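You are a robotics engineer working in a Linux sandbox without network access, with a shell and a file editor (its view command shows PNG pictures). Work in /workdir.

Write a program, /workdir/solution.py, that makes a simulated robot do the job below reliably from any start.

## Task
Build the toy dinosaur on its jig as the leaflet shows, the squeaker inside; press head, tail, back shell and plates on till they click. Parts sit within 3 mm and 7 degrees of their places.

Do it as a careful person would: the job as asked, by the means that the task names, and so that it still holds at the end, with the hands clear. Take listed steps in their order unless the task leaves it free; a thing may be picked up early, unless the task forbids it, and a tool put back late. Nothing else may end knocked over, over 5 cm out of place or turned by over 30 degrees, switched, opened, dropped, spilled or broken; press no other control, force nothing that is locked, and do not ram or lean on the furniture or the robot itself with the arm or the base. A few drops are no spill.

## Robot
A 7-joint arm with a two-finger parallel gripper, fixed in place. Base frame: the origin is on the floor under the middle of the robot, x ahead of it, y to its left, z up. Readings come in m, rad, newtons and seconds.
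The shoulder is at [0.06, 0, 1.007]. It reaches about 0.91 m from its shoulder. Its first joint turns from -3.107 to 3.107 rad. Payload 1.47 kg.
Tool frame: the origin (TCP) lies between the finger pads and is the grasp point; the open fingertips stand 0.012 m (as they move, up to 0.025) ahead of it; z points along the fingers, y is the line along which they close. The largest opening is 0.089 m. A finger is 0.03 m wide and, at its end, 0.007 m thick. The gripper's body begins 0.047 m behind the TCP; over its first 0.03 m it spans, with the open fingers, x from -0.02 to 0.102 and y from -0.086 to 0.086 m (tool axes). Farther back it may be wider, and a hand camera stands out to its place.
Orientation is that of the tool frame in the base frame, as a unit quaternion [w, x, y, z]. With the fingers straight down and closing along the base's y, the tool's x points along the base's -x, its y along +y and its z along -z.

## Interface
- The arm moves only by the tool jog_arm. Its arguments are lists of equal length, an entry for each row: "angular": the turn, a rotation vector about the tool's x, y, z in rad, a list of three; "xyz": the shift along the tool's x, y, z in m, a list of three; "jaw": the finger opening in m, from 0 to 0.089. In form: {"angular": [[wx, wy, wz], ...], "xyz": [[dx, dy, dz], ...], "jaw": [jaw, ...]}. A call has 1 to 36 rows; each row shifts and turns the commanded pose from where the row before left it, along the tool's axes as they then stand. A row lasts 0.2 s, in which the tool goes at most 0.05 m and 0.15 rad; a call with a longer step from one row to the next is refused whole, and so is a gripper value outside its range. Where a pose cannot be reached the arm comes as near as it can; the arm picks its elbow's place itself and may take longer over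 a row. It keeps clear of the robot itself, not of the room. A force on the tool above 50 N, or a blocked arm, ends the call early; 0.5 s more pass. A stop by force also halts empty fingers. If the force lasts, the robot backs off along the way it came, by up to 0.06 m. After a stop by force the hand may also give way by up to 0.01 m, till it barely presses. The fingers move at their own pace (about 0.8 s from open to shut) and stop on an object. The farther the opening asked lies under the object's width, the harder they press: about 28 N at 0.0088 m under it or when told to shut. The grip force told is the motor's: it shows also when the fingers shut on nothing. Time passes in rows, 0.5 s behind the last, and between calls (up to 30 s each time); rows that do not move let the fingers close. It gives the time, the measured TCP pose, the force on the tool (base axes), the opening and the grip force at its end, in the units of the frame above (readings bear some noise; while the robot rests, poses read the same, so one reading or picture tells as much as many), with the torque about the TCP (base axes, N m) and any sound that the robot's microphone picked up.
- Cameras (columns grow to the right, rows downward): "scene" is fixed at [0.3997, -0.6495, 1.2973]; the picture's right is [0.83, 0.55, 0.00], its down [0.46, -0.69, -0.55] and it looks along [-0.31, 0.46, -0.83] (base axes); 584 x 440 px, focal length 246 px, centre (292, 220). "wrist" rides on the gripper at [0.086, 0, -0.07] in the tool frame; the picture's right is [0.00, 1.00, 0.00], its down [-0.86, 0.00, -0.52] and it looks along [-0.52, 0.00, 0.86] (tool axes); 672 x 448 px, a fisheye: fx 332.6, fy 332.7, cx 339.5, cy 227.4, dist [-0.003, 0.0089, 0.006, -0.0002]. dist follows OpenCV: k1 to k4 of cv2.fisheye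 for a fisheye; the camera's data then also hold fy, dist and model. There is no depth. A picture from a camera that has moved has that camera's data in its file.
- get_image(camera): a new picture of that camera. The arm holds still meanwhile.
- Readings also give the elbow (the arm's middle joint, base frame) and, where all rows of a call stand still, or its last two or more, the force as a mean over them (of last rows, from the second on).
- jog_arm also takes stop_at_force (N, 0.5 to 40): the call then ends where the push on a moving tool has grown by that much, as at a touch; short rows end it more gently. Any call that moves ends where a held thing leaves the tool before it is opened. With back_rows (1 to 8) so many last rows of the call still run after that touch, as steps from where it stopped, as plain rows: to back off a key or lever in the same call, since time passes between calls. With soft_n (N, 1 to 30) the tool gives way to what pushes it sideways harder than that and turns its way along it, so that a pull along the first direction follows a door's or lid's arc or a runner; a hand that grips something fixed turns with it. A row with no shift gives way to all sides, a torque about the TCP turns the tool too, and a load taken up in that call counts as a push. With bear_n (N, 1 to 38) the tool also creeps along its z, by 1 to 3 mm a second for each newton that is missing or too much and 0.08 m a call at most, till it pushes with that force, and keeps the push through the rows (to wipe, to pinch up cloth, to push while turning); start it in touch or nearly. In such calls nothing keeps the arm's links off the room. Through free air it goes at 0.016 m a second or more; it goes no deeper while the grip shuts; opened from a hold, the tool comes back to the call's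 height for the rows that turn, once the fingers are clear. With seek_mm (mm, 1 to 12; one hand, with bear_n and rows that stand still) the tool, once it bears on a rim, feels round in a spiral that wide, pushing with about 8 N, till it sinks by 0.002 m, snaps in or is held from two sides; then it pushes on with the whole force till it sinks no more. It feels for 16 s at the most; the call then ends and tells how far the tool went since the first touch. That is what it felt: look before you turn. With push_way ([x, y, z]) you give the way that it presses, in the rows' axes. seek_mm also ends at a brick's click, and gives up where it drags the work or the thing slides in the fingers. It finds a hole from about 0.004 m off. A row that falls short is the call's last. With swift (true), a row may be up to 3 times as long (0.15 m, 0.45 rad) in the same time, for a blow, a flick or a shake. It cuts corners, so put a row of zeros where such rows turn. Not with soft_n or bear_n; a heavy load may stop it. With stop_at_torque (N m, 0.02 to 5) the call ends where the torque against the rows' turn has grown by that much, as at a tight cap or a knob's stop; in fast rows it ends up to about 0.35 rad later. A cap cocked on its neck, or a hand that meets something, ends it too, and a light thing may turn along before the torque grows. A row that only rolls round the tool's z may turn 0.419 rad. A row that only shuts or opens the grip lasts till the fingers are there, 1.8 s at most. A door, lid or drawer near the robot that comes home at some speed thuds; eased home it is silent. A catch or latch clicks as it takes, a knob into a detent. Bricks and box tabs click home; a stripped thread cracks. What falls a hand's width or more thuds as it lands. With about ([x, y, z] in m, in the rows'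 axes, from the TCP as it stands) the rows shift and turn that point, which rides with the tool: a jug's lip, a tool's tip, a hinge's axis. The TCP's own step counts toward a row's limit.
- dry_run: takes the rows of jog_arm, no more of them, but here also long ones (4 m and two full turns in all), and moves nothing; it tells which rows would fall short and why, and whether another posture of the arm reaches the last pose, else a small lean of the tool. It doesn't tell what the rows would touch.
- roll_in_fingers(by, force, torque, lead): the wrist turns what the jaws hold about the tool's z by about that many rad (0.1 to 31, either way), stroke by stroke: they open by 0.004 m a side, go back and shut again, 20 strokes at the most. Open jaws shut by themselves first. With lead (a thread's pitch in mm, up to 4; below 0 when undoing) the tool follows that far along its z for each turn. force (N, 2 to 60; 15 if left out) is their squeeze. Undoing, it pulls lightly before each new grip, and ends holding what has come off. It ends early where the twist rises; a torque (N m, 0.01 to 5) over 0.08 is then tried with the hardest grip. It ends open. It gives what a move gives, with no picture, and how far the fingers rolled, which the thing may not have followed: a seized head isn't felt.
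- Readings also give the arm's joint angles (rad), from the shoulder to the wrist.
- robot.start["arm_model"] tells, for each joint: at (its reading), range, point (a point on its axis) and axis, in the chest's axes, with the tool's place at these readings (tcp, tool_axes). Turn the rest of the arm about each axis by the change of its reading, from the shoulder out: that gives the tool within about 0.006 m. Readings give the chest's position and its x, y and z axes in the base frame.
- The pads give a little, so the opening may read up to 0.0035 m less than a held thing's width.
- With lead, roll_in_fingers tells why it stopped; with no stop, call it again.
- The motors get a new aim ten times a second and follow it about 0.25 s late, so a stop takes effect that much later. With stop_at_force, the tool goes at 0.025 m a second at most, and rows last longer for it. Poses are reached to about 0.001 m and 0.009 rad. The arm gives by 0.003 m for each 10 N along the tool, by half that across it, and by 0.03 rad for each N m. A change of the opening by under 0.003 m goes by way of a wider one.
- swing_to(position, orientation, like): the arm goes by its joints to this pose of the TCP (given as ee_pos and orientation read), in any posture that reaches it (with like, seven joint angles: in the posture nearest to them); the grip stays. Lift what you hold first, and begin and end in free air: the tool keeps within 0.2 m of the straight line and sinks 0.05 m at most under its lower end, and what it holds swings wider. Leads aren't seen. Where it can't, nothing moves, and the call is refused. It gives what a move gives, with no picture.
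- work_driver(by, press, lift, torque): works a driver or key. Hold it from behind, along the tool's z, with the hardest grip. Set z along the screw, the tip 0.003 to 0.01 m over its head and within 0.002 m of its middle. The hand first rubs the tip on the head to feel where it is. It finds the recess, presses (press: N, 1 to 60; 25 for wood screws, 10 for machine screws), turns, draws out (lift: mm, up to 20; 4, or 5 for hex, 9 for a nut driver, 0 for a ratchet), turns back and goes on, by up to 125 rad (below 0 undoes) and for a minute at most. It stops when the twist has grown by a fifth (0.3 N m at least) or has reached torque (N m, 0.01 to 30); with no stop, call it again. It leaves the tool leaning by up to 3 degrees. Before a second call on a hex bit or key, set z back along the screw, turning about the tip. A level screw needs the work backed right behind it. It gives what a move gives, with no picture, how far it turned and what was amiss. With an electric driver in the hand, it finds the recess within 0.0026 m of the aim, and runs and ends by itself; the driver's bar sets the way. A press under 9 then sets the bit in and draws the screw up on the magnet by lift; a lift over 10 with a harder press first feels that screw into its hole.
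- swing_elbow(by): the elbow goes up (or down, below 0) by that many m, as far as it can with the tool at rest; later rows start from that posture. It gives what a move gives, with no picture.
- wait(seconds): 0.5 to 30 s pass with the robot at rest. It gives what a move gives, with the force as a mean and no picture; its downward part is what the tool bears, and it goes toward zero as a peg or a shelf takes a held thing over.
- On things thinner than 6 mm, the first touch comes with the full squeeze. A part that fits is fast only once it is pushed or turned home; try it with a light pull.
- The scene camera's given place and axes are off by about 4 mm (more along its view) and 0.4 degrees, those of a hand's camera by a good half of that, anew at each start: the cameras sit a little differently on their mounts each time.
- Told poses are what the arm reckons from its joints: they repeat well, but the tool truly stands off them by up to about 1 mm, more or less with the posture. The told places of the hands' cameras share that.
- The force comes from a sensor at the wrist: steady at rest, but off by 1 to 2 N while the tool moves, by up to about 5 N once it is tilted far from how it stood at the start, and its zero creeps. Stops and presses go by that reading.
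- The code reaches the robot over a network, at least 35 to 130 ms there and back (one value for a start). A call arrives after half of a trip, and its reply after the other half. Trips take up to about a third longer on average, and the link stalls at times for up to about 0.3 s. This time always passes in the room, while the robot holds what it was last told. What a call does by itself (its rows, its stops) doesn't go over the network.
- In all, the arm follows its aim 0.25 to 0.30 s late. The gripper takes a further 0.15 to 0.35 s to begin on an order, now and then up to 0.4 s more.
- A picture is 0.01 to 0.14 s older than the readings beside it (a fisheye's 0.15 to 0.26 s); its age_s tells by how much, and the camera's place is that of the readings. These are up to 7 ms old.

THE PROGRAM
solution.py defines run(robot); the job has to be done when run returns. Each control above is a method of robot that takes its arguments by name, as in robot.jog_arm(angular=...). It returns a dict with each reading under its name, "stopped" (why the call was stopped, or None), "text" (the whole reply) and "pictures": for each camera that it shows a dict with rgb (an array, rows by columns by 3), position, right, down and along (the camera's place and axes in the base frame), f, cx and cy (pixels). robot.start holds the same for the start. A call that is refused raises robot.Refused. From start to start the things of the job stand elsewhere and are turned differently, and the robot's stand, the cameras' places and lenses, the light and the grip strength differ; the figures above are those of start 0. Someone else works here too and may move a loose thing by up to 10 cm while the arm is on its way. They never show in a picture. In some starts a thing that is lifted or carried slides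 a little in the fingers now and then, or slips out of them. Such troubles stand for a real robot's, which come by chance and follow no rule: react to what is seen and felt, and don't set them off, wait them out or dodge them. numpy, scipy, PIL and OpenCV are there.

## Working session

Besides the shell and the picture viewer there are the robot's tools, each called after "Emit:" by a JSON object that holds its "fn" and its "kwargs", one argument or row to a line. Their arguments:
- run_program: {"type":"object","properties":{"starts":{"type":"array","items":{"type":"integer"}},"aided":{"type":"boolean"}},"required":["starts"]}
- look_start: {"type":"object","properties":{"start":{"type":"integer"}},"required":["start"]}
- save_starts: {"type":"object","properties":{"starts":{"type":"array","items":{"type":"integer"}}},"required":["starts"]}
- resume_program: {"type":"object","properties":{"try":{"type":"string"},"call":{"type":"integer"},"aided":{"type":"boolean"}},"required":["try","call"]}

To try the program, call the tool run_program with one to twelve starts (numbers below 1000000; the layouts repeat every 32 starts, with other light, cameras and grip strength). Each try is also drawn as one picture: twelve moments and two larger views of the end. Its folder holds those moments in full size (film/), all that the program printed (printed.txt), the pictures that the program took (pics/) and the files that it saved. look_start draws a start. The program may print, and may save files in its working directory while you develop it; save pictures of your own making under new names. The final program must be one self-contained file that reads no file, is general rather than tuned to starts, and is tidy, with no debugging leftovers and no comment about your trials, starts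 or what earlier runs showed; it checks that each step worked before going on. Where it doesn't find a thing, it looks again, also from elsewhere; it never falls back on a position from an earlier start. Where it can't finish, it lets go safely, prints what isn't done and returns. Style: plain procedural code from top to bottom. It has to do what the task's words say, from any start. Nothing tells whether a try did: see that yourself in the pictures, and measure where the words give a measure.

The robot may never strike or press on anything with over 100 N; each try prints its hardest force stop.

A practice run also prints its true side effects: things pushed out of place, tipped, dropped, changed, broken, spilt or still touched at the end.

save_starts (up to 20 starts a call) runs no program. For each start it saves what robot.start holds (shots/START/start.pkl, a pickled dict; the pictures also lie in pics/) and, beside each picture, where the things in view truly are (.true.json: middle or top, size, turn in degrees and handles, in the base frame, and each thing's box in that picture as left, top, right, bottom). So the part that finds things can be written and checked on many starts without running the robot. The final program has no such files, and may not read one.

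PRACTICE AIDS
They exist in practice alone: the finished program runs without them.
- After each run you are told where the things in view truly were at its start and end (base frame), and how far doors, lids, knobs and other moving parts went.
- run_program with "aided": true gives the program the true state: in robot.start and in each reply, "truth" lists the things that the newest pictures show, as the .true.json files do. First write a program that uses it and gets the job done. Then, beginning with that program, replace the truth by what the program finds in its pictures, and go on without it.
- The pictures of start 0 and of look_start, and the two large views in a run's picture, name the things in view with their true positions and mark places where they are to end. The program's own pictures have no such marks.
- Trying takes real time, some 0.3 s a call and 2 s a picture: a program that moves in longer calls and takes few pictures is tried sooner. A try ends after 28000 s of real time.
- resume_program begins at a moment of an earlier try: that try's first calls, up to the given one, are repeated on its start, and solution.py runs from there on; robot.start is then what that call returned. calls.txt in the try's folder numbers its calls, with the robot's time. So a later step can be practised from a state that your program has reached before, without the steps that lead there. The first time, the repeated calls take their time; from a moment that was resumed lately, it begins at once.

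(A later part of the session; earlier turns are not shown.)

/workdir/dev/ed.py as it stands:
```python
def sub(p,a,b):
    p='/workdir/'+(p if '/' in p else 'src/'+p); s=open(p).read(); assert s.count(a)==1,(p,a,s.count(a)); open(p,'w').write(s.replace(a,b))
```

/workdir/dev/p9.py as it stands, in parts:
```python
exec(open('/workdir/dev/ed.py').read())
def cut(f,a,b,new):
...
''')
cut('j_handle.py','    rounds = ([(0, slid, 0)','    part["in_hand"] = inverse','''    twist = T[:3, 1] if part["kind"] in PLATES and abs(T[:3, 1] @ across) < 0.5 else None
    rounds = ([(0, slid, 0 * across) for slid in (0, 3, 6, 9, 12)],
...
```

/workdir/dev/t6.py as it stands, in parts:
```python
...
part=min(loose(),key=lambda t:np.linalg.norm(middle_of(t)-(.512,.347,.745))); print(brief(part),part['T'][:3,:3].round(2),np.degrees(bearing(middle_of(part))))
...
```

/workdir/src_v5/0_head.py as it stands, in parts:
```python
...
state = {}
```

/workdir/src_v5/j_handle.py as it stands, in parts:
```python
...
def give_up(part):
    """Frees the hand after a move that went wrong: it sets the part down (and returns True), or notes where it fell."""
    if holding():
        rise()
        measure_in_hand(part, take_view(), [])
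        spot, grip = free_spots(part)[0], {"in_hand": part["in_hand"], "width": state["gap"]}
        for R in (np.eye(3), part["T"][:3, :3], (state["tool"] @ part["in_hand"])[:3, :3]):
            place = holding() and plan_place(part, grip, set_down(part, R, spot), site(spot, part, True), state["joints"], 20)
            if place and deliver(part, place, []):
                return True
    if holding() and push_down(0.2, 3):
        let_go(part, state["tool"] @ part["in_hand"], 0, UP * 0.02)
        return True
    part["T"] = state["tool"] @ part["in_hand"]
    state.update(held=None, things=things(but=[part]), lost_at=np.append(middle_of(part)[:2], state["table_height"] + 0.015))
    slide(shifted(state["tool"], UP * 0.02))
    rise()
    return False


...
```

Emit:
{"fn": "run_program", "kwargs": {
  "starts": [389,421,397,403],
  "aided": true
}}

```text
start 389: the program ran to its end; ended at 930 s after 681 calls; force stops 0; side effects: none; picture: runs/037_start389/film.png
truly, at the start (base frame, m): figure jig middle [0.428, 0.293, 0.75], turned -45.0 degrees; cream belly shell middle [0.174, 0.387, 0.763], turned -106.0 degrees; dinosaur leg middle [0.707, 0.218, 0.754], turned 106.0 degrees; dinosaur leg middle [0.652, 0.271, 0.754], turned 137.0 degrees; dinosaur leg middle [0.491, 0.369, 0.754], turned 95.0 degrees; dinosaur leg middle [0.552, 0.331, 0.754], turned 31.0 degrees; black squeaker middle [0.67, 0.192, 0.755], turned 36.0 degrees; dinosaur head middle [0.35, 0.161, 0.755], turned 156.0 degrees; dinosaur tail middle [0.269, 0.235, 0.755], turned 99.0 degrees; teal back shell middle [0.177, 0.568, 0.765], turned -43.0 degrees; small red back plate middle [0.524, 0.213, 0.754], turned -119.0 degrees; medium red back plate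 middle [0.58, 0.267, 0.758], turned 107.0 degrees; large red back plate middle [0.653, 0.15, 0.769], turned -45.0 degrees; medium red back plate middle [0.713, -0.021, 0.758], turned 138.0 degrees; small red back plate middle [0.88, 0.093, 0.754], turned -80.0 degrees; white parts board middle [0.612, 0.109, 0.749], turned -45.0 degrees
truly, at the end (base frame, m): figure jig middle [0.428, 0.293, 0.75], turned -45.0 degrees; cream belly shell middle [0.427, 0.293, 0.791], turned -45.0 degrees; dinosaur leg middle [0.392, 0.307, 0.768], turned -176.0 degrees; dinosaur head middle [0.376, 0.344, 0.809], turned -45.0 degrees; dinosaur tail middle [0.48, 0.24, 0.809], turned -46.0 degrees; teal back shell middle [0.427, 0.293, 0.824], turned -45.0 degrees; small red back plate middle [0.458, 0.262, 0.847], turned 135.0 degrees; medium red back plate middle [0.443, 0.277, 0.853], turned 135.0 degrees; large red back plate middle [0.427, 0.293, 0.856], turned -45.0 degrees; medium red back plate middle [0.411, 0.31, 0.853], turned 135.0 degrees; small red back plate middle [0.396, 0.324, 0.847], turned -44.0 degrees; white parts board middle [0.615, 0.112, 0.749], turned -44.0 degrees
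The dinosaur is built.

start 421: the program ran to its end; ended at 846 s after 638 calls; force stops 0; side effects: none; picture: runs/037_start421/film.png
truly, at the start (base frame, m): figure jig middle [0.428, 0.293, 0.75], turned -45.0 degrees; cream belly shell middle [0.174, 0.387, 0.763], turned -106.0 degrees; dinosaur leg middle [0.707, 0.218, 0.754], turned 106.0 degrees; dinosaur leg middle [0.652, 0.271, 0.754], turned 137.0 degrees; dinosaur leg middle [0.491, 0.369, 0.754], turned 95.0 degrees; dinosaur leg middle [0.552, 0.331, 0.754], turned 31.0 degrees; black squeaker middle [0.67, 0.192, 0.755], turned 36.0 degrees; dinosaur head middle [0.35, 0.161, 0.755], turned 156.0 degrees; dinosaur tail middle [0.269, 0.235, 0.755], turned 99.0 degrees; teal back shell middle [0.177, 0.568, 0.765], turned -43.0 degrees; small red back plate middle [0.524, 0.213, 0.754], turned -119.0 degrees; medium red back plate middle [0.58, 0.267, 0.758], turned 107.0 degrees; large red back plate middle [0.653, 0.15, 0.769], turned -45.0 degrees; medium red back plate middle [0.713, -0.021, 0.758], turned 138.0 degrees; small red back plate middle [0.88, 0.093, 0.754], turned -80.0 degrees; white parts board middle [0.612, 0.109, 0.749], turned -45.0 degrees
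truly, at the end (base frame, m): figure jig middle [0.428, 0.293, 0.75], turned -45.0 degrees; cream belly shell middle [0.428, 0.293, 0.791], turned -45.0 degrees; dinosaur head middle [0.376, 0.345, 0.809], turned -44.0 degrees; dinosaur tail middle [0.481, 0.24, 0.809], turned -45.0 degrees; teal back shell middle [0.427, 0.294, 0.824], turned 135.0 degrees; small red back plate middle [0.458, 0.262, 0.847], turned 135.0 degrees; medium red back plate middle [0.443, 0.277, 0.853], turned 135.0 degrees; large red back plate middle [0.427, 0.294, 0.856], turned -45.0 degrees; medium red back plate middle [0.411, 0.31, 0.853], turned 135.0 degrees; small red back plate middle [0.396, 0.325, 0.847], turned -45.0 degrees; white parts board middle [0.615, 0.11, 0.749], turned -45.0 degrees
The dinosaur is built.

start 397: the program ran to its end; ended at 834 s after 585 calls; force stops 0; side effects: none; picture: runs/037_start397/film.png
truly, at the start (base frame, m): figure jig middle [0.485, 0.182, 0.75], turned 41.0 degrees; cream belly shell middle [0.393, 0.291, 0.762], turned 80.0 degrees; dinosaur leg middle [0.577, 0.079, 0.757], turned -26.0 degrees; dinosaur leg middle [0.767, 0.01, 0.76], turned 109.0 degrees; dinosaur leg middle [0.635, 0.312, 0.754], turned 33.0 degrees; dinosaur leg middle [0.645, 0.23, 0.754], turned 45.0 degrees; black squeaker middle [0.828, 0.118, 0.752], turned -176.0 degrees; dinosaur head middle [0.37, 0.431, 0.759], turned 72.0 degrees; dinosaur tail middle [0.215, 0.371, 0.755], turned -128.0 degrees; teal back shell middle [0.559, 0.451, 0.761], turned 139.0 degrees; small red back plate middle [0.777, 0.27, 0.754], turned 108.0 degrees; medium red back plate middle [0.573, 0.297, 0.758], turned -76.0 degrees;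 medium red back plate middle [0.566, 0.038, 0.758], turned 2.0 degrees; small red back plate middle [0.826, -0.027, 0.754], turned 40.0 degrees
truly, at the end (base frame, m): figure jig middle [0.485, 0.182, 0.75], turned 41.0 degrees; cream belly shell middle [0.485, 0.182, 0.791], turned 41.0 degrees; dinosaur leg middle [0.498, 0.219, 0.768], turned -28.0 degrees; dinosaur leg middle [0.449, 0.171, 0.768], turned 40.0 degrees; dinosaur head middle [0.431, 0.134, 0.809], turned 41.0 degrees; dinosaur tail middle [0.541, 0.232, 0.809], turned 42.0 degrees; teal back shell middle [0.485, 0.182, 0.824], turned -139.0 degrees; small red back plate middle [0.452, 0.153, 0.847], turned 41.0 degrees; medium red back plate middle [0.468, 0.167, 0.853], turned 42.0 degrees; large red back plate middle [0.485, 0.182, 0.856], turned 42.0 degrees; medium red back plate middle [0.502, 0.197, 0.853], turned 40.0 degrees; small red back plate middle [0.518, 0.211, 0.847], turned -141.0 degrees
The dinosaur is built.

start 403: the program ran to its end; ended at 969 s after 691 calls; force stops 0; side effects: none; picture: runs/037_start403/film.png
truly, at the start (base frame, m): figure jig middle [0.46, -0.095, 0.75], turned -90.0 degrees; cream belly shell middle [0.406, 0.188, 0.763], turned -90.0 degrees; dinosaur leg middle [0.498, -0.598, 0.754], turned -70.0 degrees; dinosaur leg middle [0.483, -0.502, 0.754], turned 145.0 degrees; dinosaur leg middle [0.641, -0.247, 0.754], turned -108.0 degrees; dinosaur leg middle [0.645, -0.508, 0.754], turned -91.0 degrees; black squeaker middle [0.575, -0.043, 0.752], turned -131.0 degrees; dinosaur head middle [0.342, -0.169, 0.755], turned 46.0 degrees; dinosaur tail middle [0.398, 0.29, 0.759], turned -174.0 degrees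; teal back shell middle [0.501, 0.257, 0.765], turned -92.0 degrees; small red back plate middle [0.487, -0.238, 0.754], turned 135.0 degrees; medium red back plate middle [0.638, -0.172, 0.758], turned 161.0 degrees; large red back plate middle [0.518, -0.355, 0.769], turned -90.0 degrees; medium red back plate middle [0.538, -0.527, 0.758], turned -88.0 degrees; small red back plate middle [0.593, -0.5, 0.754], turned -122.0 degrees; tray of dinosaur shells middle [0.46, 0.192, 0.747], turned -89.0 degrees
truly, at the end (base frame, m): figure jig middle [0.46, -0.095, 0.75], turned -90.0 degrees; cream belly shell middle [0.46, -0.095, 0.791], turned -90.0 degrees; dinosaur leg middle [0.441, -0.129, 0.768], turned 172.0 degrees; dinosaur leg middle [0.445, -0.061, 0.768], turned -63.0 degrees; dinosaur head middle [0.46, -0.022, 0.809], turned -90.0 degrees; dinosaur tail middle [0.46, -0.17, 0.809], turned -90.0 degrees; teal back shell middle [0.46, -0.094, 0.824], turned -90.0 degrees; small red back plate middle [0.46, -0.05, 0.847], turned -90.0 degrees; medium red back plate middle [0.46, -0.071, 0.853], turned 90.0 degrees; large red back plate middle [0.46, -0.094, 0.856], turned -90.0 degrees; medium red back plate middle [0.46, -0.117, 0.853], turned 89.0 degrees; small red back plate middle [0.46, -0.138, 0.847], turned 91.0 degrees; dinosaur leaflet middle [0.776, -0.109, 0.873], turned -91.0 degrees; white parts board middle [0.46, -0.355, 0.749], turned -90.0 degrees
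The dinosaur is built.
```

```bash
cd /workdir; for s in 389 421; do echo == $s; grep -n "plate" runs/037_start$s/trace.txt | head -8 | cut -c1-200; grep -c LOST runs/037_start$s/trace.txt; tail -1 runs/037_start$s/trace.txt; done; for s in 397 403; do echo == $s; grep -E "LOST|FAILED|BLOCKED|STAGE|END" runs/037_start$s/trace.txt | cut -c1-200; done; awk '/inspect small/{c++} c==1' runs/037_start389/trace.txt | head -14 | cut -c1-220
```

```text
== 389
69:468s c334 v69 inspect small [526.9 212.2 754.5] r0.07 -> small plate [526.  213.  754.3] q0.80 L0 h61 views 2 truth [ 2.  -0.   0.3] L0
70:468s c334 v69 plan_step small plate STAGE-slot c4.7(p0.0 q0.3) y0 s6 d5 t0/0 m7
100:625s c449 v90 inspect small [681.9 123.5 762.5] r0.07 -> small plate [681.5 124.8 760.4] q0.77 L0 h135 views 2 truth [ 1.5  0.8 -2.6] L0
101:625s c449 v90 plan_step small plate c1.7(p0.7 q0.1) y0 s0 d2 t0/0 m7
107:667s c479 v95 sits small plate home [-0.7  0.   0.4] -0.7 cs0.96
108:674s c485 v97 inspect medium [581.7 267.4 757.8] r0.07 -> medium plate [582.  267.1 757.8] q0.82 L0 h107 views 2 truth [ 2.   0.1 -0.2] L0
109:674s c485 v97 plan_step medium plate c0.6(p0.1 q0.1) y0 s-6 d7 t0/0 m7
116:714s c516 v102 sits medium plate home [-0.4 -0.1  0.5] 0.4 cs0.93
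0
930s c681 v132 END cpu 128.998624258 MB 354 [('leg', 1), ('small plate', 0.25)]
== 421
64:410s c304 v62 inspect small [525.1 214.2 754.5] r0.07 -> small plate [524.5 213.5 754.3] q0.77 L0 h62 views 2 truth [0.5 0.5 0.3] L0
65:410s c304 v62 plan_step small plate STAGE-slot c4.7(p0.0 q0.3) y0 s6 d5 t0/0 m7
93:561s c421 v83 inspect small [680.6 124.1 762.6] r0.07 -> small plate [681.2 123.6 760.3] q0.73 L4 h134 views 2 truth [ 0.2  0.6 -2.7] L0
94:561s c421 v83 plan_step small plate c2.1(p1.0 q0.0) y0 s-3 d2 t4/0 m7
100:604s c451 v88 sits small plate home [-1.6  0.4  0.8] -0.2 cs0.95
101:610s c457 v90 inspect medium [580.4 267.8 757.9] r0.07 -> medium plate [580.5 267.5 758. ] q0.82 L0 h108 views 2 truth [ 0.5  0.5 -0. ] L0
102:610s c457 v90 plan_step medium plate c0.5(p0.1 q0.0) y0 s-6 d7 t0/0 m7
109:650s c488 v95 sits medium plate home [-0.8 -0.3  1.1] 0.2 cs0.95
0
846s c638 v123 END cpu 111.197975243 MB 355 [('small plate', 0.25)]
== 397
834s c585 v115 END cpu 128.868719719 MB 349 []
== 403
388s c277 v56 travel FAILED miss 166.2 goal [460.6 -63.3 868.1] j [-0.2 -0.1  0.   2.4 -0.   0.8  1.4] at [-0.3 -0.2  0.   2.5  0.   0.8  0.2]
389s c278 v56 give_up LOST head
443s c314 v67 plan_step head STAGE-asitis c21.5(p0.4 q0.0) y5 s0 d9 t3/3 m7
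969s c691 v135 END cpu 175.245941183 MB 353 [('head', 2.5)]
468s c334 v69 inspect small [526.9 212.2 754.5] r0.07 -> small plate [526.  213.  754.3] q0.80 L0 h61 views 2 truth [ 2.  -0.   0.3] L0
468s c334 v69 plan_step small plate STAGE-slot c4.7(p0.0 q0.3) y0 s6 d5 t0/0 m7
476s c338 v70 has_stayed True [-0.5  0.2 -1.1]
484s c344 v70 pick_up True gap 9.9/10.0
489s c348 v71 aim hand q0.85 [-0.3 -1.1 -0.7] [-0.  -0.4 -0.7] truth [ 1.4 -0.9 -0.8] L0 goal [-0.6 -1.8 -0.2]
494s c352 v72 aim hand q0.87 [ 0.  -0.3 -0.2] [-0.3 -0.2  0.1] truth [ 2.3 -0.5 -0.6] L0 goal [-0.8 -1.7 -0.1]
497s c354 v72 set_in ok short -0.4 F[-0.2, -0.2, 0.4] 3N:15.1
510s c365 v74 inspect tail [270.1 235.9 752.8] r0.07 -> tail [270.8 236.2 752.9] q0.83 L0 h99 views 2 truth [ 1.8  1.2 -2.1] L0
510s c365 v74 plan_step tail c2.8(p0.7 q1.2) y0 s6 d3 t15/15 m7
522s c369 v75 has_stayed True [-0.8  0.1 -1. ]
527s c372 v75 come_down floor 0.0 miss [ 0.3 -0.5 -0.6]
530s c375 v75 pick_up True gap 18.4/18.6
535s c379 v76 aim hand q0.34 [ 2.3 -4.1  3.5] [-3.4 -7.  -2.7] truth [ 3.3  0.1 -7.1] L0 goal [-0.9 -0.1  0.3]
541s c383 v77 aim hand q0.51 [-1.5  0.6 -5.1] [0.4 7.3 0.8] truth [ 3.2 -0.3 -0.9] L7 goal [-1.   0.   0.4]
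```

View /workdir/runs/037_start389/film.png

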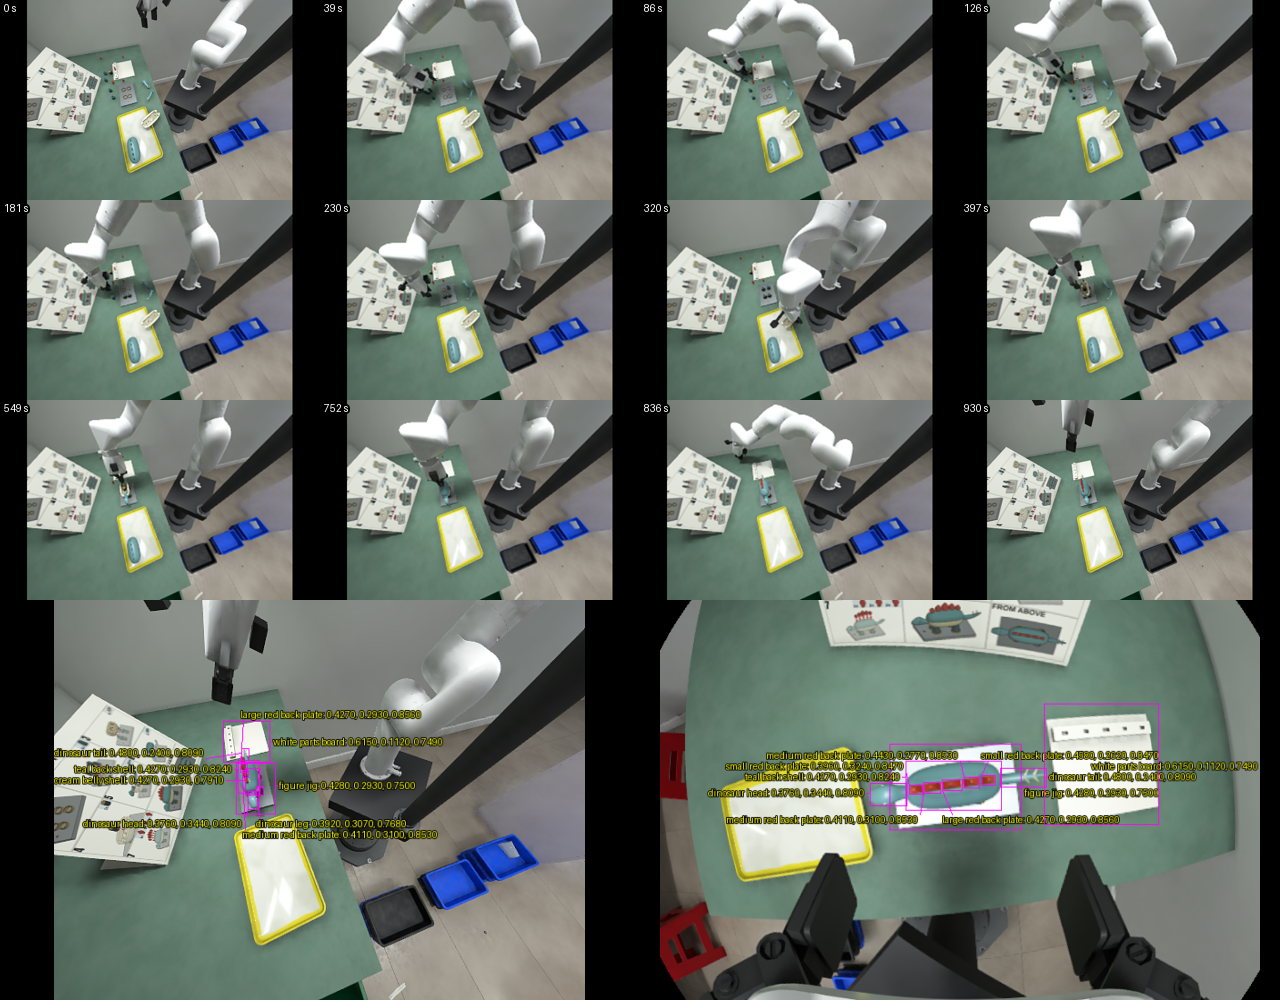

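```bash
cd /workdir && cat > /tmp/e2.py <<'EOF'
exec(open('/workdir/dev/ed.py').read())
sub('j_handle.py','''    part["T"] = state["tool"] @ part["in_hand"]
    state.update(held=None''','''    print(f"The {part['kind']} has slipped out of the fingers.")
    part["T"] = state["tool"] @ part["in_hand"]
    state.update(held=None''')
EOF
python3 /tmp/e2.py; rm -rf src_v6; cp -r src src_v6; ./mk.sh dev/trace.py; ls runs | sed 's/.*start//' | sort -n | uniq | tail -22 | tr '\n' ' '; df -h /workdir | tail -1
```

```text
2327 solution.py
358 361 363 364 368 372 375 379 382 389 397 403 416 417 418 419 420 421 422 423 424 425 /dev/vda        252G   15G   67G  19% /
```

Emit:
{"fn": "run_program", "kwargs": {
  "starts": [426,427,428,429,430,431,432,433,434,435,436]
}}

```text
start 426: the program ran to its end; ended at 906 s after 649 calls; force stops 0; side effects: none; picture: runs/038_start426/film.png
truly, at the start (base frame, m): figure jig middle [0.39, 0.246, 0.75], turned -144.0 degrees; cream belly shell middle [0.3, 0.486, 0.763], turned 11.0 degrees; dinosaur leg middle [0.766, 0.353, 0.754], turned 63.0 degrees; dinosaur leg middle [0.417, 0.11, 0.754], turned -176.0 degrees; dinosaur leg middle [0.54, 0.039, 0.757], turned 141.0 degrees; dinosaur leg middle [0.678, 0.205, 0.754], turned 176.0 degrees; black squeaker middle [0.69, 0.046, 0.752], turned -89.0 degrees; dinosaur head middle [0.114, 0.41, 0.755], turned -137.0 degrees; dinosaur tail middle [0.168, 0.353, 0.755], turned -83.0 degrees; teal back shell middle [0.166, 0.601, 0.766], turned 4.0 degrees; small red back plate middle [0.739, 0.207, 0.754], turned -59.0 degrees; medium red back plate middle [0.592, 0.267, 0.758], turned 45.0 degrees; large red back plate middle [0.606, 0.192,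 0.769], turned -44.0 degrees; medium red back plate middle [0.87, 0.205, 0.758], turned 78.0 degrees; small red back plate middle [0.658, 0.166, 0.76], turned -133.0 degrees; white parts board middle [0.565, 0.151, 0.749], turned -44.0 degrees
truly, at the end (base frame, m): figure jig middle [0.39, 0.246, 0.75], turned -144.0 degrees; cream belly shell middle [0.39, 0.246, 0.791], turned -144.0 degrees; dinosaur leg middle [0.351, 0.241, 0.768], turned 159.0 degrees; dinosaur leg middle [0.409, 0.278, 0.768], turned -99.0 degrees; dinosaur head middle [0.449, 0.288, 0.809], turned -144.0 degrees; dinosaur tail middle [0.329, 0.201, 0.809], turned -144.0 degrees; teal back shell middle [0.39, 0.246, 0.824], turned 36.0 degrees; small red back plate middle [0.355, 0.22, 0.847], turned 35.0 degrees; medium red back plate middle [0.409, 0.259, 0.853], turned 38.0 degrees; large red back plate middle [0.39, 0.246, 0.856], turned 38.0 degrees; medium red back plate middle [0.372, 0.232, 0.853], turned -144.0 degrees; small red back plate middle [0.426, 0.272, 0.847], turned -144.0 degrees; white parts board middle [0.567, 0.152, 0.749], turned -45.0 degrees
The dinosaur is built.

start 427: the program ran to its end; ended at 840 s after 588 calls; force stops 0; side effects: none; picture: runs/038_start427/film.png
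truly, at the start (base frame, m): figure jig middle [0.409, 0.225, 0.75], turned 47.0 degrees; cream belly shell middle [0.134, 0.64, 0.762], turned 158.0 degrees; dinosaur leg middle [0.462, 0.111, 0.754], turned -92.0 degrees; dinosaur leg middle [0.549, 0.265, 0.754], turned 63.0 degrees; dinosaur leg middle [0.522, 0.49, 0.754], turned 123.0 degrees; dinosaur leg middle [0.529, 0.421, 0.754], turned 140.0 degrees; black squeaker middle [0.765, 0.006, 0.752], turned 55.0 degrees; dinosaur head middle [0.329, 0.511, 0.759], turned 58.0 degrees; dinosaur tail middle [0.168, 0.413, 0.755], turned -6.0 degrees; teal back shell middle [0.353, 0.652, 0.761], turned -68.0 degrees; small red back plate middle [0.711, 0.296, 0.754], turned 175.0 degrees; medium red back plate middle [0.656, 0.318, 0.758], turned -106.0 degrees; large red back plate middle [0.688, 0.186, 0.769], turned -45.0 degrees; medium red back plate middle [0.637, 0.141, 0.764], turned 129.0 degrees; small red back plate middle [0.7, 0.126, 0.76], turned 76.0 degrees; white parts board middle [0.647, 0.145, 0.749], turned -45.0 degrees
truly, at the end (base frame, m): figure jig middle [0.409, 0.225, 0.75], turned 47.0 degrees; cream belly shell middle [0.409, 0.225, 0.791], turned 47.0 degrees; dinosaur leg middle [0.418, 0.262, 0.768], turned 22.0 degrees; dinosaur head middle [0.36, 0.171, 0.809], turned 47.0 degrees; dinosaur tail middle [0.46, 0.279, 0.809], turned 47.0 degrees; teal back shell middle [0.409, 0.224, 0.824], turned -133.0 degrees; small red back plate middle [0.379, 0.192, 0.847], turned 47.0 degrees; medium red back plate middle [0.394, 0.207, 0.853], turned -132.0 degrees; large red back plate middle [0.409, 0.224, 0.856], turned 48.0 degrees; medium red back plate middle [0.425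, 0.241, 0.853], turned -133.0 degrees; small red back plate middle [0.439, 0.256, 0.847], turned -131.0 degrees; white parts board middle [0.648, 0.145, 0.749], turned -45.0 degrees
The dinosaur is built.

start 428: the program ran to its end; ended at 1236 s after 823 calls; force stops 0; side effects: none; picture: runs/038_start428/film.png
truly, at the start (base frame, m): figure jig middle [0.46, -0.145, 0.75], turned -90.0 degrees; cream belly shell middle [0.313, 0.175, 0.759], turned 78.0 degrees; dinosaur leg middle [0.544, -0.316, 0.76], turned -120.0 degrees; dinosaur leg middle [0.337, -0.137, 0.754], turned -136.0 degrees; dinosaur leg middle [0.603, -0.276, 0.754], turned -61.0 degrees; dinosaur leg middle [0.416, -0.412, 0.76], turned -79.0 degrees; black squeaker middle [0.636, -0.399, 0.752], turned 87.0 degrees; dinosaur head middle [0.321, -0.078, 0.755], turned 9.0 degrees; dinosaur tail middle [0.636, 0.15, 0.755], turned -102.0 degrees; teal back shell middle [0.486, 0.256, 0.765], turned -157.0 degrees; small red back plate middle [0.621, -0.211, 0.754], turned -127.0 degrees; medium red back plate middle [0.554, -0.259, 0.758], turned -92.0 degrees; large red back plate middle [0.518, -0.405, 0.769], turned -90.0 degrees; medium red back plate middle [0.474, -0.46, 0.764], turned 38.0 degrees; small red back plate middle [0.501, -0.588, 0.754], turned 142.0 degrees; white parts board middle [0.46, -0.405, 0.749], turned -90.0 degrees
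truly, at the end (base frame, m): figure jig middle [0.46, -0.145, 0.75], turned -90.0 degrees; cream belly shell middle [0.46, -0.145, 0.791], turned -90.0 degrees; dinosaur leg middle [0.445, -0.111, 0.768], turned -51.0 degrees; dinosaur head middle [0.461, -0.073, 0.809], turned -91.0 degrees; dinosaur tail middle [0.46, -0.22, 0.809], turned -90.0 degrees; teal back shell middle [0.46, -0.145, 0.824], turned 89.0 degrees; small red back plate middle [0.46, -0.189, 0.847], turned -91.0 degrees; medium red back plate middle [0.46, -0.122, 0.853], turned 90.0 degrees; large red back plate middle [0.46, -0.145, 0.856], turned -90.0 degrees; medium red back plate middle [0.46, -0.168, 0.853], turned 89.0 degrees; small red back plate middle [0.46, -0.101, 0.847], turned 90.0 degrees; white parts board middle [0.46, -0.405, 0.749], turned -90.0 degrees; dinosaur leaflet middle [0.809, -0.189, 0.873], turned -79.0 degrees
The leg has slipped out of the fingers.
The medium plate has slipped out of the fingers.
The medium plate has slipped out of the fingers.
The dinosaur is built.

start 429: the program ran to its end; ended at 842 s after 583 calls; force stops 0; side effects: none; picture: runs/038_start429/film.png
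truly, at the start (base frame, m): figure jig middle [0.485, 0.182, 0.75], turned 41.0 degrees; cream belly shell middle [0.393, 0.291, 0.762], turned 80.0 degrees; dinosaur leg middle [0.577, 0.079, 0.757], turned -26.0 degrees; dinosaur leg middle [0.767, 0.011, 0.76], turned 109.0 degrees; dinosaur leg middle [0.635, 0.312, 0.754], turned 33.0 degrees; dinosaur leg middle [0.645, 0.23, 0.754], turned 45.0 degrees; black squeaker middle [0.828, 0.118, 0.752], turned -176.0 degrees; dinosaur head middle [0.37, 0.431, 0.759], turned 72.0 degrees; dinosaur tail middle [0.215, 0.371, 0.755], turned -128.0 degrees; teal back shell middle [0.559, 0.451, 0.761], turned 139.0 degrees; small red back plate middle [0.776, 0.27, 0.754], turned 108.0 degrees; medium red back plate middle [0.573, 0.297, 0.758], turned -76.0 degrees; large red back plate middle [0.759, 0.115, 0.769], turned -45.0 degrees; medium red back plate middle [0.566, 0.038, 0.758], turned 2.0 degrees; tray of dinosaur shells middle [0.329, 0.463, 0.747], turned -45.0 degrees
truly, at the end (base frame, m): figure jig middle [0.485, 0.182, 0.75], turned 41.0 degrees; cream belly shell middle [0.485, 0.183, 0.791], turned 41.0 degrees; dinosaur leg middle [0.524, 0.191, 0.768], turned -73.0 degrees; dinosaur leg middle [0.47, 0.149, 0.768], turned 61.0 degrees; dinosaur head middle [0.431, 0.135, 0.809], turned 41.0 degrees; dinosaur tail middle [0.542, 0.232, 0.809], turned 41.0 degrees; teal back shell middle [0.485, 0.183, 0.824], turned -139.0 degrees; small red back plate middle [0.452, 0.154, 0.847], turned 39.0 degrees; medium red back plate middle [0.503, 0.198, 0.853], turned 41.0 degrees; large red back plate middle [0.485, 0.183, 0.856], turned 41.0 degrees; medium red back plate middle [0.468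, 0.168, 0.853], turned 41.0 degrees; small red back plate middle [0.518, 0.211, 0.847], turned -139.0 degrees
The dinosaur is built.

start 430: the program ran to its end; ended at 873 s after 604 calls; force stops 0; side effects: none; picture: runs/038_start430/film.png
truly, at the start (base frame, m): figure jig middle [0.46, -0.095, 0.75], turned -90.0 degrees; cream belly shell middle [0.388, 0.124, 0.763], turned 12.0 degrees; dinosaur leg middle [0.364, -0.15, 0.754], turned -127.0 degrees; dinosaur leg middle [0.533, -0.237, 0.754], turned -155.0 degrees; dinosaur leg middle [0.581, -0.028, 0.754], turned 65.0 degrees; dinosaur leg middle [0.602, -0.242, 0.754], turned -45.0 degrees; black squeaker middle [0.479, -0.233, 0.752], turned -85.0 degrees; dinosaur head middle [0.301, 0.248, 0.755], turned 70.0 degrees; dinosaur tail middle [0.642, 0.258, 0.755], turned 131.0 degrees; teal back shell middle [0.457, 0.288, 0.766], turned -111.0 degrees; small red back plate middle [0.485, -0.326, 0.76], turned -109.0 degrees; medium red back plate middle [0.585, -0.437, 0.758], turned -24.0 degrees; large red back plate middle [0.518, -0.355, 0.769], turned -90.0 degrees; medium red back plate middle [0.581, -0.538, 0.758], turned -80.0 degrees; small red back plate middle [0.469, -0.395, 0.76], turned -143.0 degrees; white parts board middle [0.46, -0.355, 0.749], turned -90.0 degrees
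truly, at the end (base frame, m): figure jig middle [0.46, -0.095, 0.75], turned -90.0 degrees; cream belly shell middle [0.46, -0.095, 0.791], turned -90.0 degrees; dinosaur leg middle [0.445, -0.061, 0.768], turned -68.0 degrees; dinosaur leg middle [0.441, -0.129, 0.768], turned -86.0 degrees; dinosaur head middle [0.461, -0.022, 0.809], turned -90.0 degrees; dinosaur tail middle [0.46, -0.17, 0.809], turned -90.0 degrees; teal back shell middle [0.46, -0.094, 0.824], turned 90.0 degrees; small red back plate middle [0.461, -0.05, 0.847], turned 89.0 degrees; medium red back plate middle [0.46, -0.117, 0.853], turned 88.0 degrees; large red back plate middle [0.46, -0.094, 0.856], turned -91.0 degrees; medium red back plate middle [0.46, -0.071, 0.853], turned -89.0 degrees; small red back plate middle [0.46, -0.138, 0.847], turned -91.0 degrees; dinosaur leaflet middle [0.803, -0.139, 0.873], turned -84.0 degrees; white parts board middle [0.46, -0.355, 0.749], turned -90.0 degrees
The dinosaur is built.

start 431: the program ran to its end; ended at 791 s after 574 calls; force stops 0; side effects: none; picture: runs/038_start431/film.png
truly, at the start (base frame, m): figure jig middle [0.415, 0.23, 0.75], turned 96.0 degrees; cream belly shell middle [0.113, 0.514, 0.762], turned -113.0 degrees; dinosaur leg middle [0.674, 0.349, 0.754], turned -151.0 degrees; dinosaur leg middle [0.609, 0.231, 0.754], turned 119.0 degrees; dinosaur leg middle [0.539, 0.31, 0.754], turned -162.0 degrees; dinosaur leg middle [0.776, 0.193, 0.754], turned -58.0 degrees; black squeaker middle [0.718, 0.011, 0.758], turned -132.0 degrees; dinosaur head middle [0.58, 0.413, 0.755], turned 144.0 degrees; dinosaur tail middle [0.493, 0.499, 0.755], turned 165.0 degrees; teal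 back shell middle [0.257, 0.582, 0.765], turned -51.0 degrees; small red back plate middle [0.704, 0.226, 0.747], turned -170.0 degrees; medium red back plate middle [0.727, 0.299, 0.758], turned 49.0 degrees; large red back plate middle [0.723, 0.15, 0.769], turned -45.0 degrees; medium red back plate middle [0.557, 0.033, 0.758], turned 170.0 degrees; small red back plate middle [0.677, 0.088, 0.76], turned 174.0 degrees; tray of dinosaur shells middle [0.269, 0.507, 0.747], turned -48.0 degrees
truly, at the end (base frame, m): figure jig middle [0.415, 0.23, 0.75], turned 96.0 degrees; cream belly shell middle [0.415, 0.23, 0.791], turned 96.0 degrees; dinosaur leg middle [0.43, 0.266, 0.768], turned -147.0 degrees; dinosaur leg middle [0.392, 0.262, 0.768], turned -80.0 degrees; dinosaur head middle [0.422, 0.158, 0.809], turned 96.0 degrees; dinosaur tail middle [0.407, 0.305, 0.809], turned 96.0 degrees; teal back shell middle [0.415, 0.23, 0.824], turned -84.0 degrees; small red back plate middle [0.41, 0.273, 0.847], turned 96.0 degrees; medium red back plate middle [0.412, 0.253, 0.853], turned -84.0 degrees; large red back plate middle [0.415, 0.23, 0.856], turned 96.0 degrees; medium red back plate middle [0.417, 0.207, 0.853], turned -85.0 degrees; small red back plate middle [0.419, 0.186, 0.847], turned -85.0 degrees
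The dinosaur is built.

start 432: the program ran to its end; ended at 917 s after 636 calls; force stops 0; side effects: none; picture: runs/038_start432/film.png
truly, at the start (base frame, m): figure jig middle [0.455, -0.08, 0.75], turned 3.0 degrees; cream belly shell middle [0.592, 0.097, 0.759], turned 88.0 degrees; dinosaur leg middle [0.567, -0.342, 0.754], turned -26.0 degrees; dinosaur leg middle [0.47, -0.273, 0.76], turned -116.0 degrees; dinosaur leg middle [0.404, 0.044, 0.754], turned 29.0 degrees; dinosaur leg middle [0.583, -0.591, 0.754], turned -166.0 degrees; black squeaker middle [0.629, -0.201, 0.752], turned -106.0 degrees; dinosaur head middle [0.315, 0.177, 0.755], turned 152.0 degrees; dinosaur tail middle [0.331, 0.311, 0.755], turned 83.0 degrees; teal back shell middle [0.463, 0.326, 0.765], turned 28.0 degrees; small red back plate middle [0.637, -0.347, 0.754], turned -155.0 degrees; medium red back plate middle [0.54, -0.252, 0.764], turned -27.0 degrees; large red back plate middle [0.518, -0.305, 0.769], turned -90.0 degrees; medium red back plate middle [0.401, -0.509, 0.758], turned -77.0 degrees; small red back plate middle [0.47, -0.369, 0.76], turned -161.0 degrees; tray of dinosaur shells middle [0.46, 0.245, 0.747], turned -90.0 degrees
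truly, at the end (base frame, m): figure jig middle [0.455, -0.08, 0.75], turned 4.0 degrees; cream belly shell middle [0.455, -0.08, 0.791], turned 3.0 degrees; dinosaur leg middle [0.487, -0.059, 0.768], turned -132.0 degrees; dinosaur leg middle [0.42, -0.067, 0.768], turned 91.0 degrees; dinosaur head middle [0.383, -0.085, 0.809], turned 4.0 degrees; dinosaur tail middle [0.53, -0.076, 0.809], turned 4.0 degrees; teal back shell middle [0.455, -0.08, 0.824], turned 3.0 degrees; small red back plate middle [0.499, -0.078, 0.847], turned 3.0 degrees; medium red back plate middle [0.478, -0.079, 0.853], turned 5.0 degrees; large red back plate middle [0.455, -0.08, 0.856], turned 4.0 degrees; medium red back plate middle [0.432, -0.082, 0.853], turned 3.0 degrees; small red back plate middle [0.411, -0.083, 0.847], turned -177.0 degrees; dinosaur leaflet middle [0.787, -0.03, 0.873], turned -84.0 degrees; white parts board middle [0.461, -0.305, 0.749], turned -90.0 degrees
The head has slipped out of the fingers.
The dinosaur is built.

start 433: the program ran to its end; ended at 780 s after 572 calls; force stops 0; side effects: none; picture: runs/038_start433/film.png
truly, at the start (base frame, m): figure jig middle [0.494, -0.148, 0.75], turned -93.0 degrees; cream belly shell middle [0.353, 0.222, 0.763], turned -5.0 degrees; dinosaur leg middle [0.319, -0.437, 0.754], turned 164.0 degrees; dinosaur leg middle [0.617, -0.423, 0.754], turned 164.0 degrees; dinosaur leg middle [0.345, -0.244, 0.754], turned 115.0 degrees; dinosaur leg middle [0.4, -0.257, 0.754], turned -155.0 degrees; black squeaker middle [0.578, -0.472, 0.752], turned -53.0 degrees; dinosaur head middle [0.392, 0.053, 0.759], turned 76.0 degrees; dinosaur tail middle [0.381, -0.107,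 0.755], turned 80.0 degrees; teal back shell middle [0.505, 0.19, 0.765], turned -93.0 degrees; small red back plate middle [0.358, -0.354, 0.747], turned 141.0 degrees; medium red back plate middle [0.646, -0.336, 0.758], turned 85.0 degrees; large red back plate middle [0.518, -0.405, 0.769], turned -90.0 degrees; medium red back plate middle [0.632, -0.473, 0.758], turned -138.0 degrees; small red back plate middle [0.511, -0.591, 0.754], turned -47.0 degrees; white parts board middle [0.46, -0.405, 0.749], turned -90.0 degrees
truly, at the end (base frame, m): figure jig middle [0.494, -0.148, 0.75], turned -93.0 degrees; cream belly shell middle [0.494, -0.148, 0.791], turned -94.0 degrees; dinosaur leg middle [0.481, -0.113, 0.768], turned -130.0 degrees; dinosaur head middle [0.499, -0.075, 0.809], turned -93.0 degrees; dinosaur tail middle [0.489, -0.223, 0.809], turned -94.0 degrees; teal back shell middle [0.494, -0.148, 0.824], turned -94.0 degrees; small red back plate middle [0.491, -0.191, 0.847], turned 86.0 degrees; medium red back plate middle [0.496, -0.125, 0.853], turned 86.0 degrees; large red back plate middle [0.494, -0.148, 0.856], turned -94.0 degrees; medium red back plate middle [0.493, -0.171, 0.853], turned -93.0 degrees; small red back plate middle [0.497, -0.104, 0.847], turned -94.0 degrees; white parts board middle [0.46, -0.405, 0.749], turned -90.0 degrees; dinosaur leaflet middle [0.809, -0.128, 0.873], turned -99.0 degrees
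The dinosaur is built.

start 434: the program ran to its end; ended at 1144 s after 779 calls; force stops 0; side effects: none; picture: runs/038_start434/film.png
truly, at the start (base frame, m): figure jig middle [0.448, 0.079, 0.75], turned 3.0 degrees; cream belly shell middle [0.297, 0.378, 0.762], turned -118.0 degrees; dinosaur leg middle [0.289, 0.022, 0.754], turned -151.0 degrees; dinosaur leg middle [0.581, -0.38, 0.754], turned 41.0 degrees; dinosaur leg middle [0.299, 0.104, 0.754], turned 97.0 degrees; dinosaur leg middle [0.268, -0.176, 0.754], turned 167.0 degrees; black squeaker middle [0.351, -0.042, 0.752], turned 139.0 degrees; dinosaur head middle [0.47, 0.411, 0.759], turned 55.0 degrees; dinosaur tail middle [0.252, 0.246, 0.755], turned 59.0 degrees; teal back shell middle [0.658, 0.45, 0.761], turned 124.0 degrees; small red back plate middle [0.48, -0.09, 0.745], turned 33.0 degrees; medium red back plate middle [0.637, -0.239, 0.758], turned -98.0 degrees; large red back plate middle [0.468, -0.205, 0.769], turned -90.0 degrees; medium red back plate middle [0.513, -0.292, 0.745], turned 119.0 degrees; small red back plate middle [0.538, -0.411, 0.754], turned 103.0 degrees; white parts board middle [0.41, -0.205, 0.749], turned -90.0 degrees
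truly, at the end (base frame, m): figure jig middle [0.448, 0.079, 0.75], turned 4.0 degrees; cream belly shell middle [0.448, 0.079, 0.791], turned 4.0 degrees; dinosaur leg middle [0.481, 0.1, 0.768], turned 123.0 degrees; dinosaur leg middle [0.413, 0.092, 0.768], turned -129.0 degrees; dinosaur head middle [0.376, 0.074, 0.809], turned 4.0 degrees; dinosaur tail middle [0.523, 0.084, 0.809], turned 4.0 degrees; teal back shell middle [0.448, 0.079, 0.824], turned 4.0 degrees; small red back plate middle [0.404, 0.076, 0.847], turned -175.0 degrees; medium red back plate middle [0.425, 0.077, 0.853], turned 3.0 degrees; large red back plate middle [0.448, 0.079, 0.856], turned 4.0 degrees; medium red back plate middle [0.471, 0.08, 0.853], turned 4.0 degrees; small red back plate middle [0.492, 0.081, 0.847], turned 3.0 degrees; dinosaur leaflet middle [0.741, 0.09, 0.873], turned -92.0 degrees; tray of dinosaur shells middle [0.41, 0.345, 0.747], turned -90.0 degrees
The dinosaur is built.

start 435: the program ran to its end; ended at 1092 s after 836 calls; force stops 0; side effects: none; picture: runs/038_start435/film.png
truly, at the start (base frame, m): figure jig middle [0.46, -0.095, 0.75], turned -90.0 degrees; cream belly shell middle [0.406, 0.188, 0.763], turned -90.0 degrees; dinosaur leg middle [0.498, -0.598, 0.754], turned -70.0 degrees; dinosaur leg middle [0.483, -0.502, 0.754], turned 145.0 degrees; dinosaur leg middle [0.641, -0.247, 0.754], turned -108.0 degrees; dinosaur leg middle [0.645, -0.508, 0.754], turned -91.0 degrees; black squeaker middle [0.575, -0.043, 0.752], turned -131.0 degrees; dinosaur head middle [0.342, -0.169, 0.755], turned 46.0 degrees; dinosaur tail middle [0.398, 0.29, 0.759], turned -174.0 degrees; teal back shell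 middle [0.501, 0.257, 0.765], turned -92.0 degrees; small red back plate middle [0.487, -0.238, 0.754], turned 135.0 degrees; medium red back plate middle [0.638, -0.172, 0.758], turned 161.0 degrees; large red back plate middle [0.518, -0.355, 0.769], turned -90.0 degrees; medium red back plate middle [0.538, -0.527, 0.758], turned -88.0 degrees; small red back plate middle [0.593, -0.5, 0.754], turned -122.0 degrees; tray of dinosaur shells middle [0.46, 0.192, 0.747], turned -89.0 degrees
truly, at the end (base frame, m): figure jig middle [0.46, -0.095, 0.75], turned -90.0 degrees; cream belly shell middle [0.46, -0.096, 0.791], turned -90.0 degrees; dinosaur leg middle [0.441, -0.129, 0.768], turned -15.0 degrees; dinosaur head middle [0.46, -0.023, 0.809], turned -90.0 degrees; dinosaur tail middle [0.46, -0.171, 0.809], turned -90.0 degrees; teal back shell middle [0.46, -0.096, 0.824], turned 90.0 degrees; small red back plate middle [0.46, -0.052, 0.847], turned -89.0 degrees; medium red back plate middle [0.46, -0.119, 0.853], turned 88.0 degrees; large red back plate middle [0.46, -0.096, 0.856], turned -89.0 degrees; medium red back plate middle [0.46, -0.073, 0.853], turned -90.0 degrees; small red back plate middle [0.46, -0.14, 0.847], turned 89.0 degrees; dinosaur leaflet middle [0.776, -0.109, 0.873], turned -91.0 degrees; white parts board middle [0.46, -0.355, 0.749], turned -90.0 degrees
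The dinosaur is built.

start 436: the program ran to its end; ended at 1023 s after 733 calls; force stops 0; side effects: none; picture: runs/038_start436/film.png
truly, at the start (base frame, m): figure jig middle [0.524, -0.099, 0.75], turned 78.0 degrees; cream belly shell middle [0.615, 0.11, 0.759], turned 83.0 degrees; dinosaur leg middle [0.633, -0.515, 0.754], turned -84.0 degrees; dinosaur leg middle [0.675, -0.337, 0.754], turned 177.0 degrees; dinosaur leg middle [0.394, -0.398, 0.76], turned 163.0 degrees; dinosaur leg middle [0.573, -0.405, 0.754], turned 143.0 degrees; black squeaker middle [0.342, -0.115, 0.752], turned -73.0 degrees; dinosaur head middle [0.321, -0.045, 0.755], turned -176.0 degrees; dinosaur tail middle [0.303, 0.178, 0.755], turned -138.0 degrees; teal back shell middle [0.631, 0.294, 0.761], turned -92.0 degrees; small red back plate middle [0.447, -0.229, 0.754], turned 60.0 degrees; medium red back plate middle [0.411, -0.211, 0.758], turned -44.0 degrees; large red back plate middle [0.518, -0.355, 0.769], turned -90.0 degrees; medium red back plate middle [0.475, -0.399, 0.764], turned -44.0 degrees; small red back plate middle [0.657, -0.575, 0.754], turned -155.0 degrees; tray of dinosaur shells middle [0.487, 0.245, 0.747], turned -100.0 degrees
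truly, at the end (base frame, m): figure jig middle [0.524, -0.099, 0.75], turned 78.0 degrees; cream belly shell middle [0.524, -0.099, 0.791], turned 78.0 degrees; dinosaur leg middle [0.501, -0.129, 0.768], turned -28.0 degrees; dinosaur leg middle [0.513, -0.062, 0.768], turned -165.0 degrees; dinosaur head middle [0.508, -0.17, 0.809], turned 78.0 degrees; dinosaur tail middle [0.539, -0.026, 0.809], turned 78.0 degrees; teal back shell middle [0.524, -0.1, 0.824], turned -102.0 degrees; small red back plate middle [0.514, -0.143, 0.847], turned 79.0 degrees; medium red back plate middle [0.529, -0.077, 0.853], turned 78.0 degrees; large red back plate middle [0.524, -0.1, 0.856], turned -100.0 degrees; medium red back plate middle [0.519, -0.122, 0.853], turned 76.0 degrees; small red back plate middle [0.533, -0.057, 0.847], turned 78.0 degrees; dinosaur leaflet middle [0.804, -0.05, 0.873], turned -98.0 degrees; white parts board middle [0.461, -0.356, 0.749], turned -90.0 degrees
The dinosaur is built.
```

```bash
cd /workdir; wc -l solution.py; diff -r src src_v6 && echo same; for s in 426 427 428 429 430 431 432 433 434 435 436; do echo == $s; grep -E "LOST|FAILED|BLOCKED|away|plan_drag|NONE|END" runs/038_start$s/trace.txt | cut -c1-150; done
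```

```text
2327 solution.py
same
== 426
906s c649 v127 END cpu 170.512381045 MB 352 [('leg', 1), ('medium plate', 0.25)]
== 427
840s c588 v116 END cpu 121.899903659 MB 349 []
== 428
254s c163 v34 give_up LOST leg
819s c551 v109 travel FAILED miss 208.9 goal [ 539.9 -332.1  837.1] j [-0.5  1.   0.   0.9 -0.2  1.7 -0.5] at [-0.3  0.6  0.   1.6 -1.   1.1  1.4]
820s c552 v109 give_up LOST medium plate
984s c646 v126 travel FAILED miss 445.2 goal [ 539.9 -332.1  837.1] j [-0.5  1.   0.   0.9 -0.2  1.7 -0.5] at [-0.5  0.6  0.   1.7  1.   1.4 -2.4]
984s c647 v126 give_up LOST medium plate
1236s c822 v162 END cpu 219.966972179 MB 354 [('leg', 1), ('squeaker', 1), ('medium plate', 2.75)]
== 429
842s c583 v115 END cpu 159.726310495 MB 351 []
== 430
401s c266 v56 come_down FAILED at 22.3
873s c604 v122 END cpu 146.977951065 MB 355 [('head', 1)]
== 431
791s c573 v113 END cpu 117.231781026 MB 354 []
== 432
423s c273 v56 give_up LOST head
917s c636 v126 END cpu 174.572584162 MB 353 [('head', 1.25)]
== 433
780s c572 v113 END cpu 111.0732393 MB 351 []
== 434
1144s c779 v141 END cpu 177.914538043 MB 354 [('head', 0.25), ('back', 0.25), ('medium plate', 0.5), ('small plate', 0.5)]
== 435
719s c526 v98 set_in FAILED short 16.5 F[0.3, 0.2, 0.5] 3N:2.6 5N:0.1 3N:2.4 5N:0.1 3N:2.6 5N:0.1 3N:1.8 5N:0.0 3N:1.6 5N:0.5 3N:1.1 5N:0.1 3N:1.4 5N:
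719s c526 v98 deliver FAILED gap 10.1
849s c646 v117 set_in FAILED short 16.2 F[0.5, 0.1, 0.2] 3N:1.9 5N:0.0 3N:2.4 5N:0.1 3N:0.5 5N:-0.1 3N:0.8 5N:0.0 3N:0.7 5N:0.2 3N:0.2 5N:0.1 3N:0.1 5
849s c646 v117 deliver FAILED gap 10.1
1092s c835 v153 END cpu 136.7929342 MB 352 [('medium plate', 2)]
== 436
420s c287 v59 locate FAILED belly
420s c287 v59 deliver FAILED gap 17.9
784s c558 v107 sits large plate away [-0.6  0.3  0. ] -0.1 cs-1.00
790s c564 v109 sits large plate away [-0.6  0.3  0. ] -0.1 cs-1.00
1023s c733 v142 END cpu 182.800379977 MB 355 [('head', 1), ('large plate', 1.25)]
```

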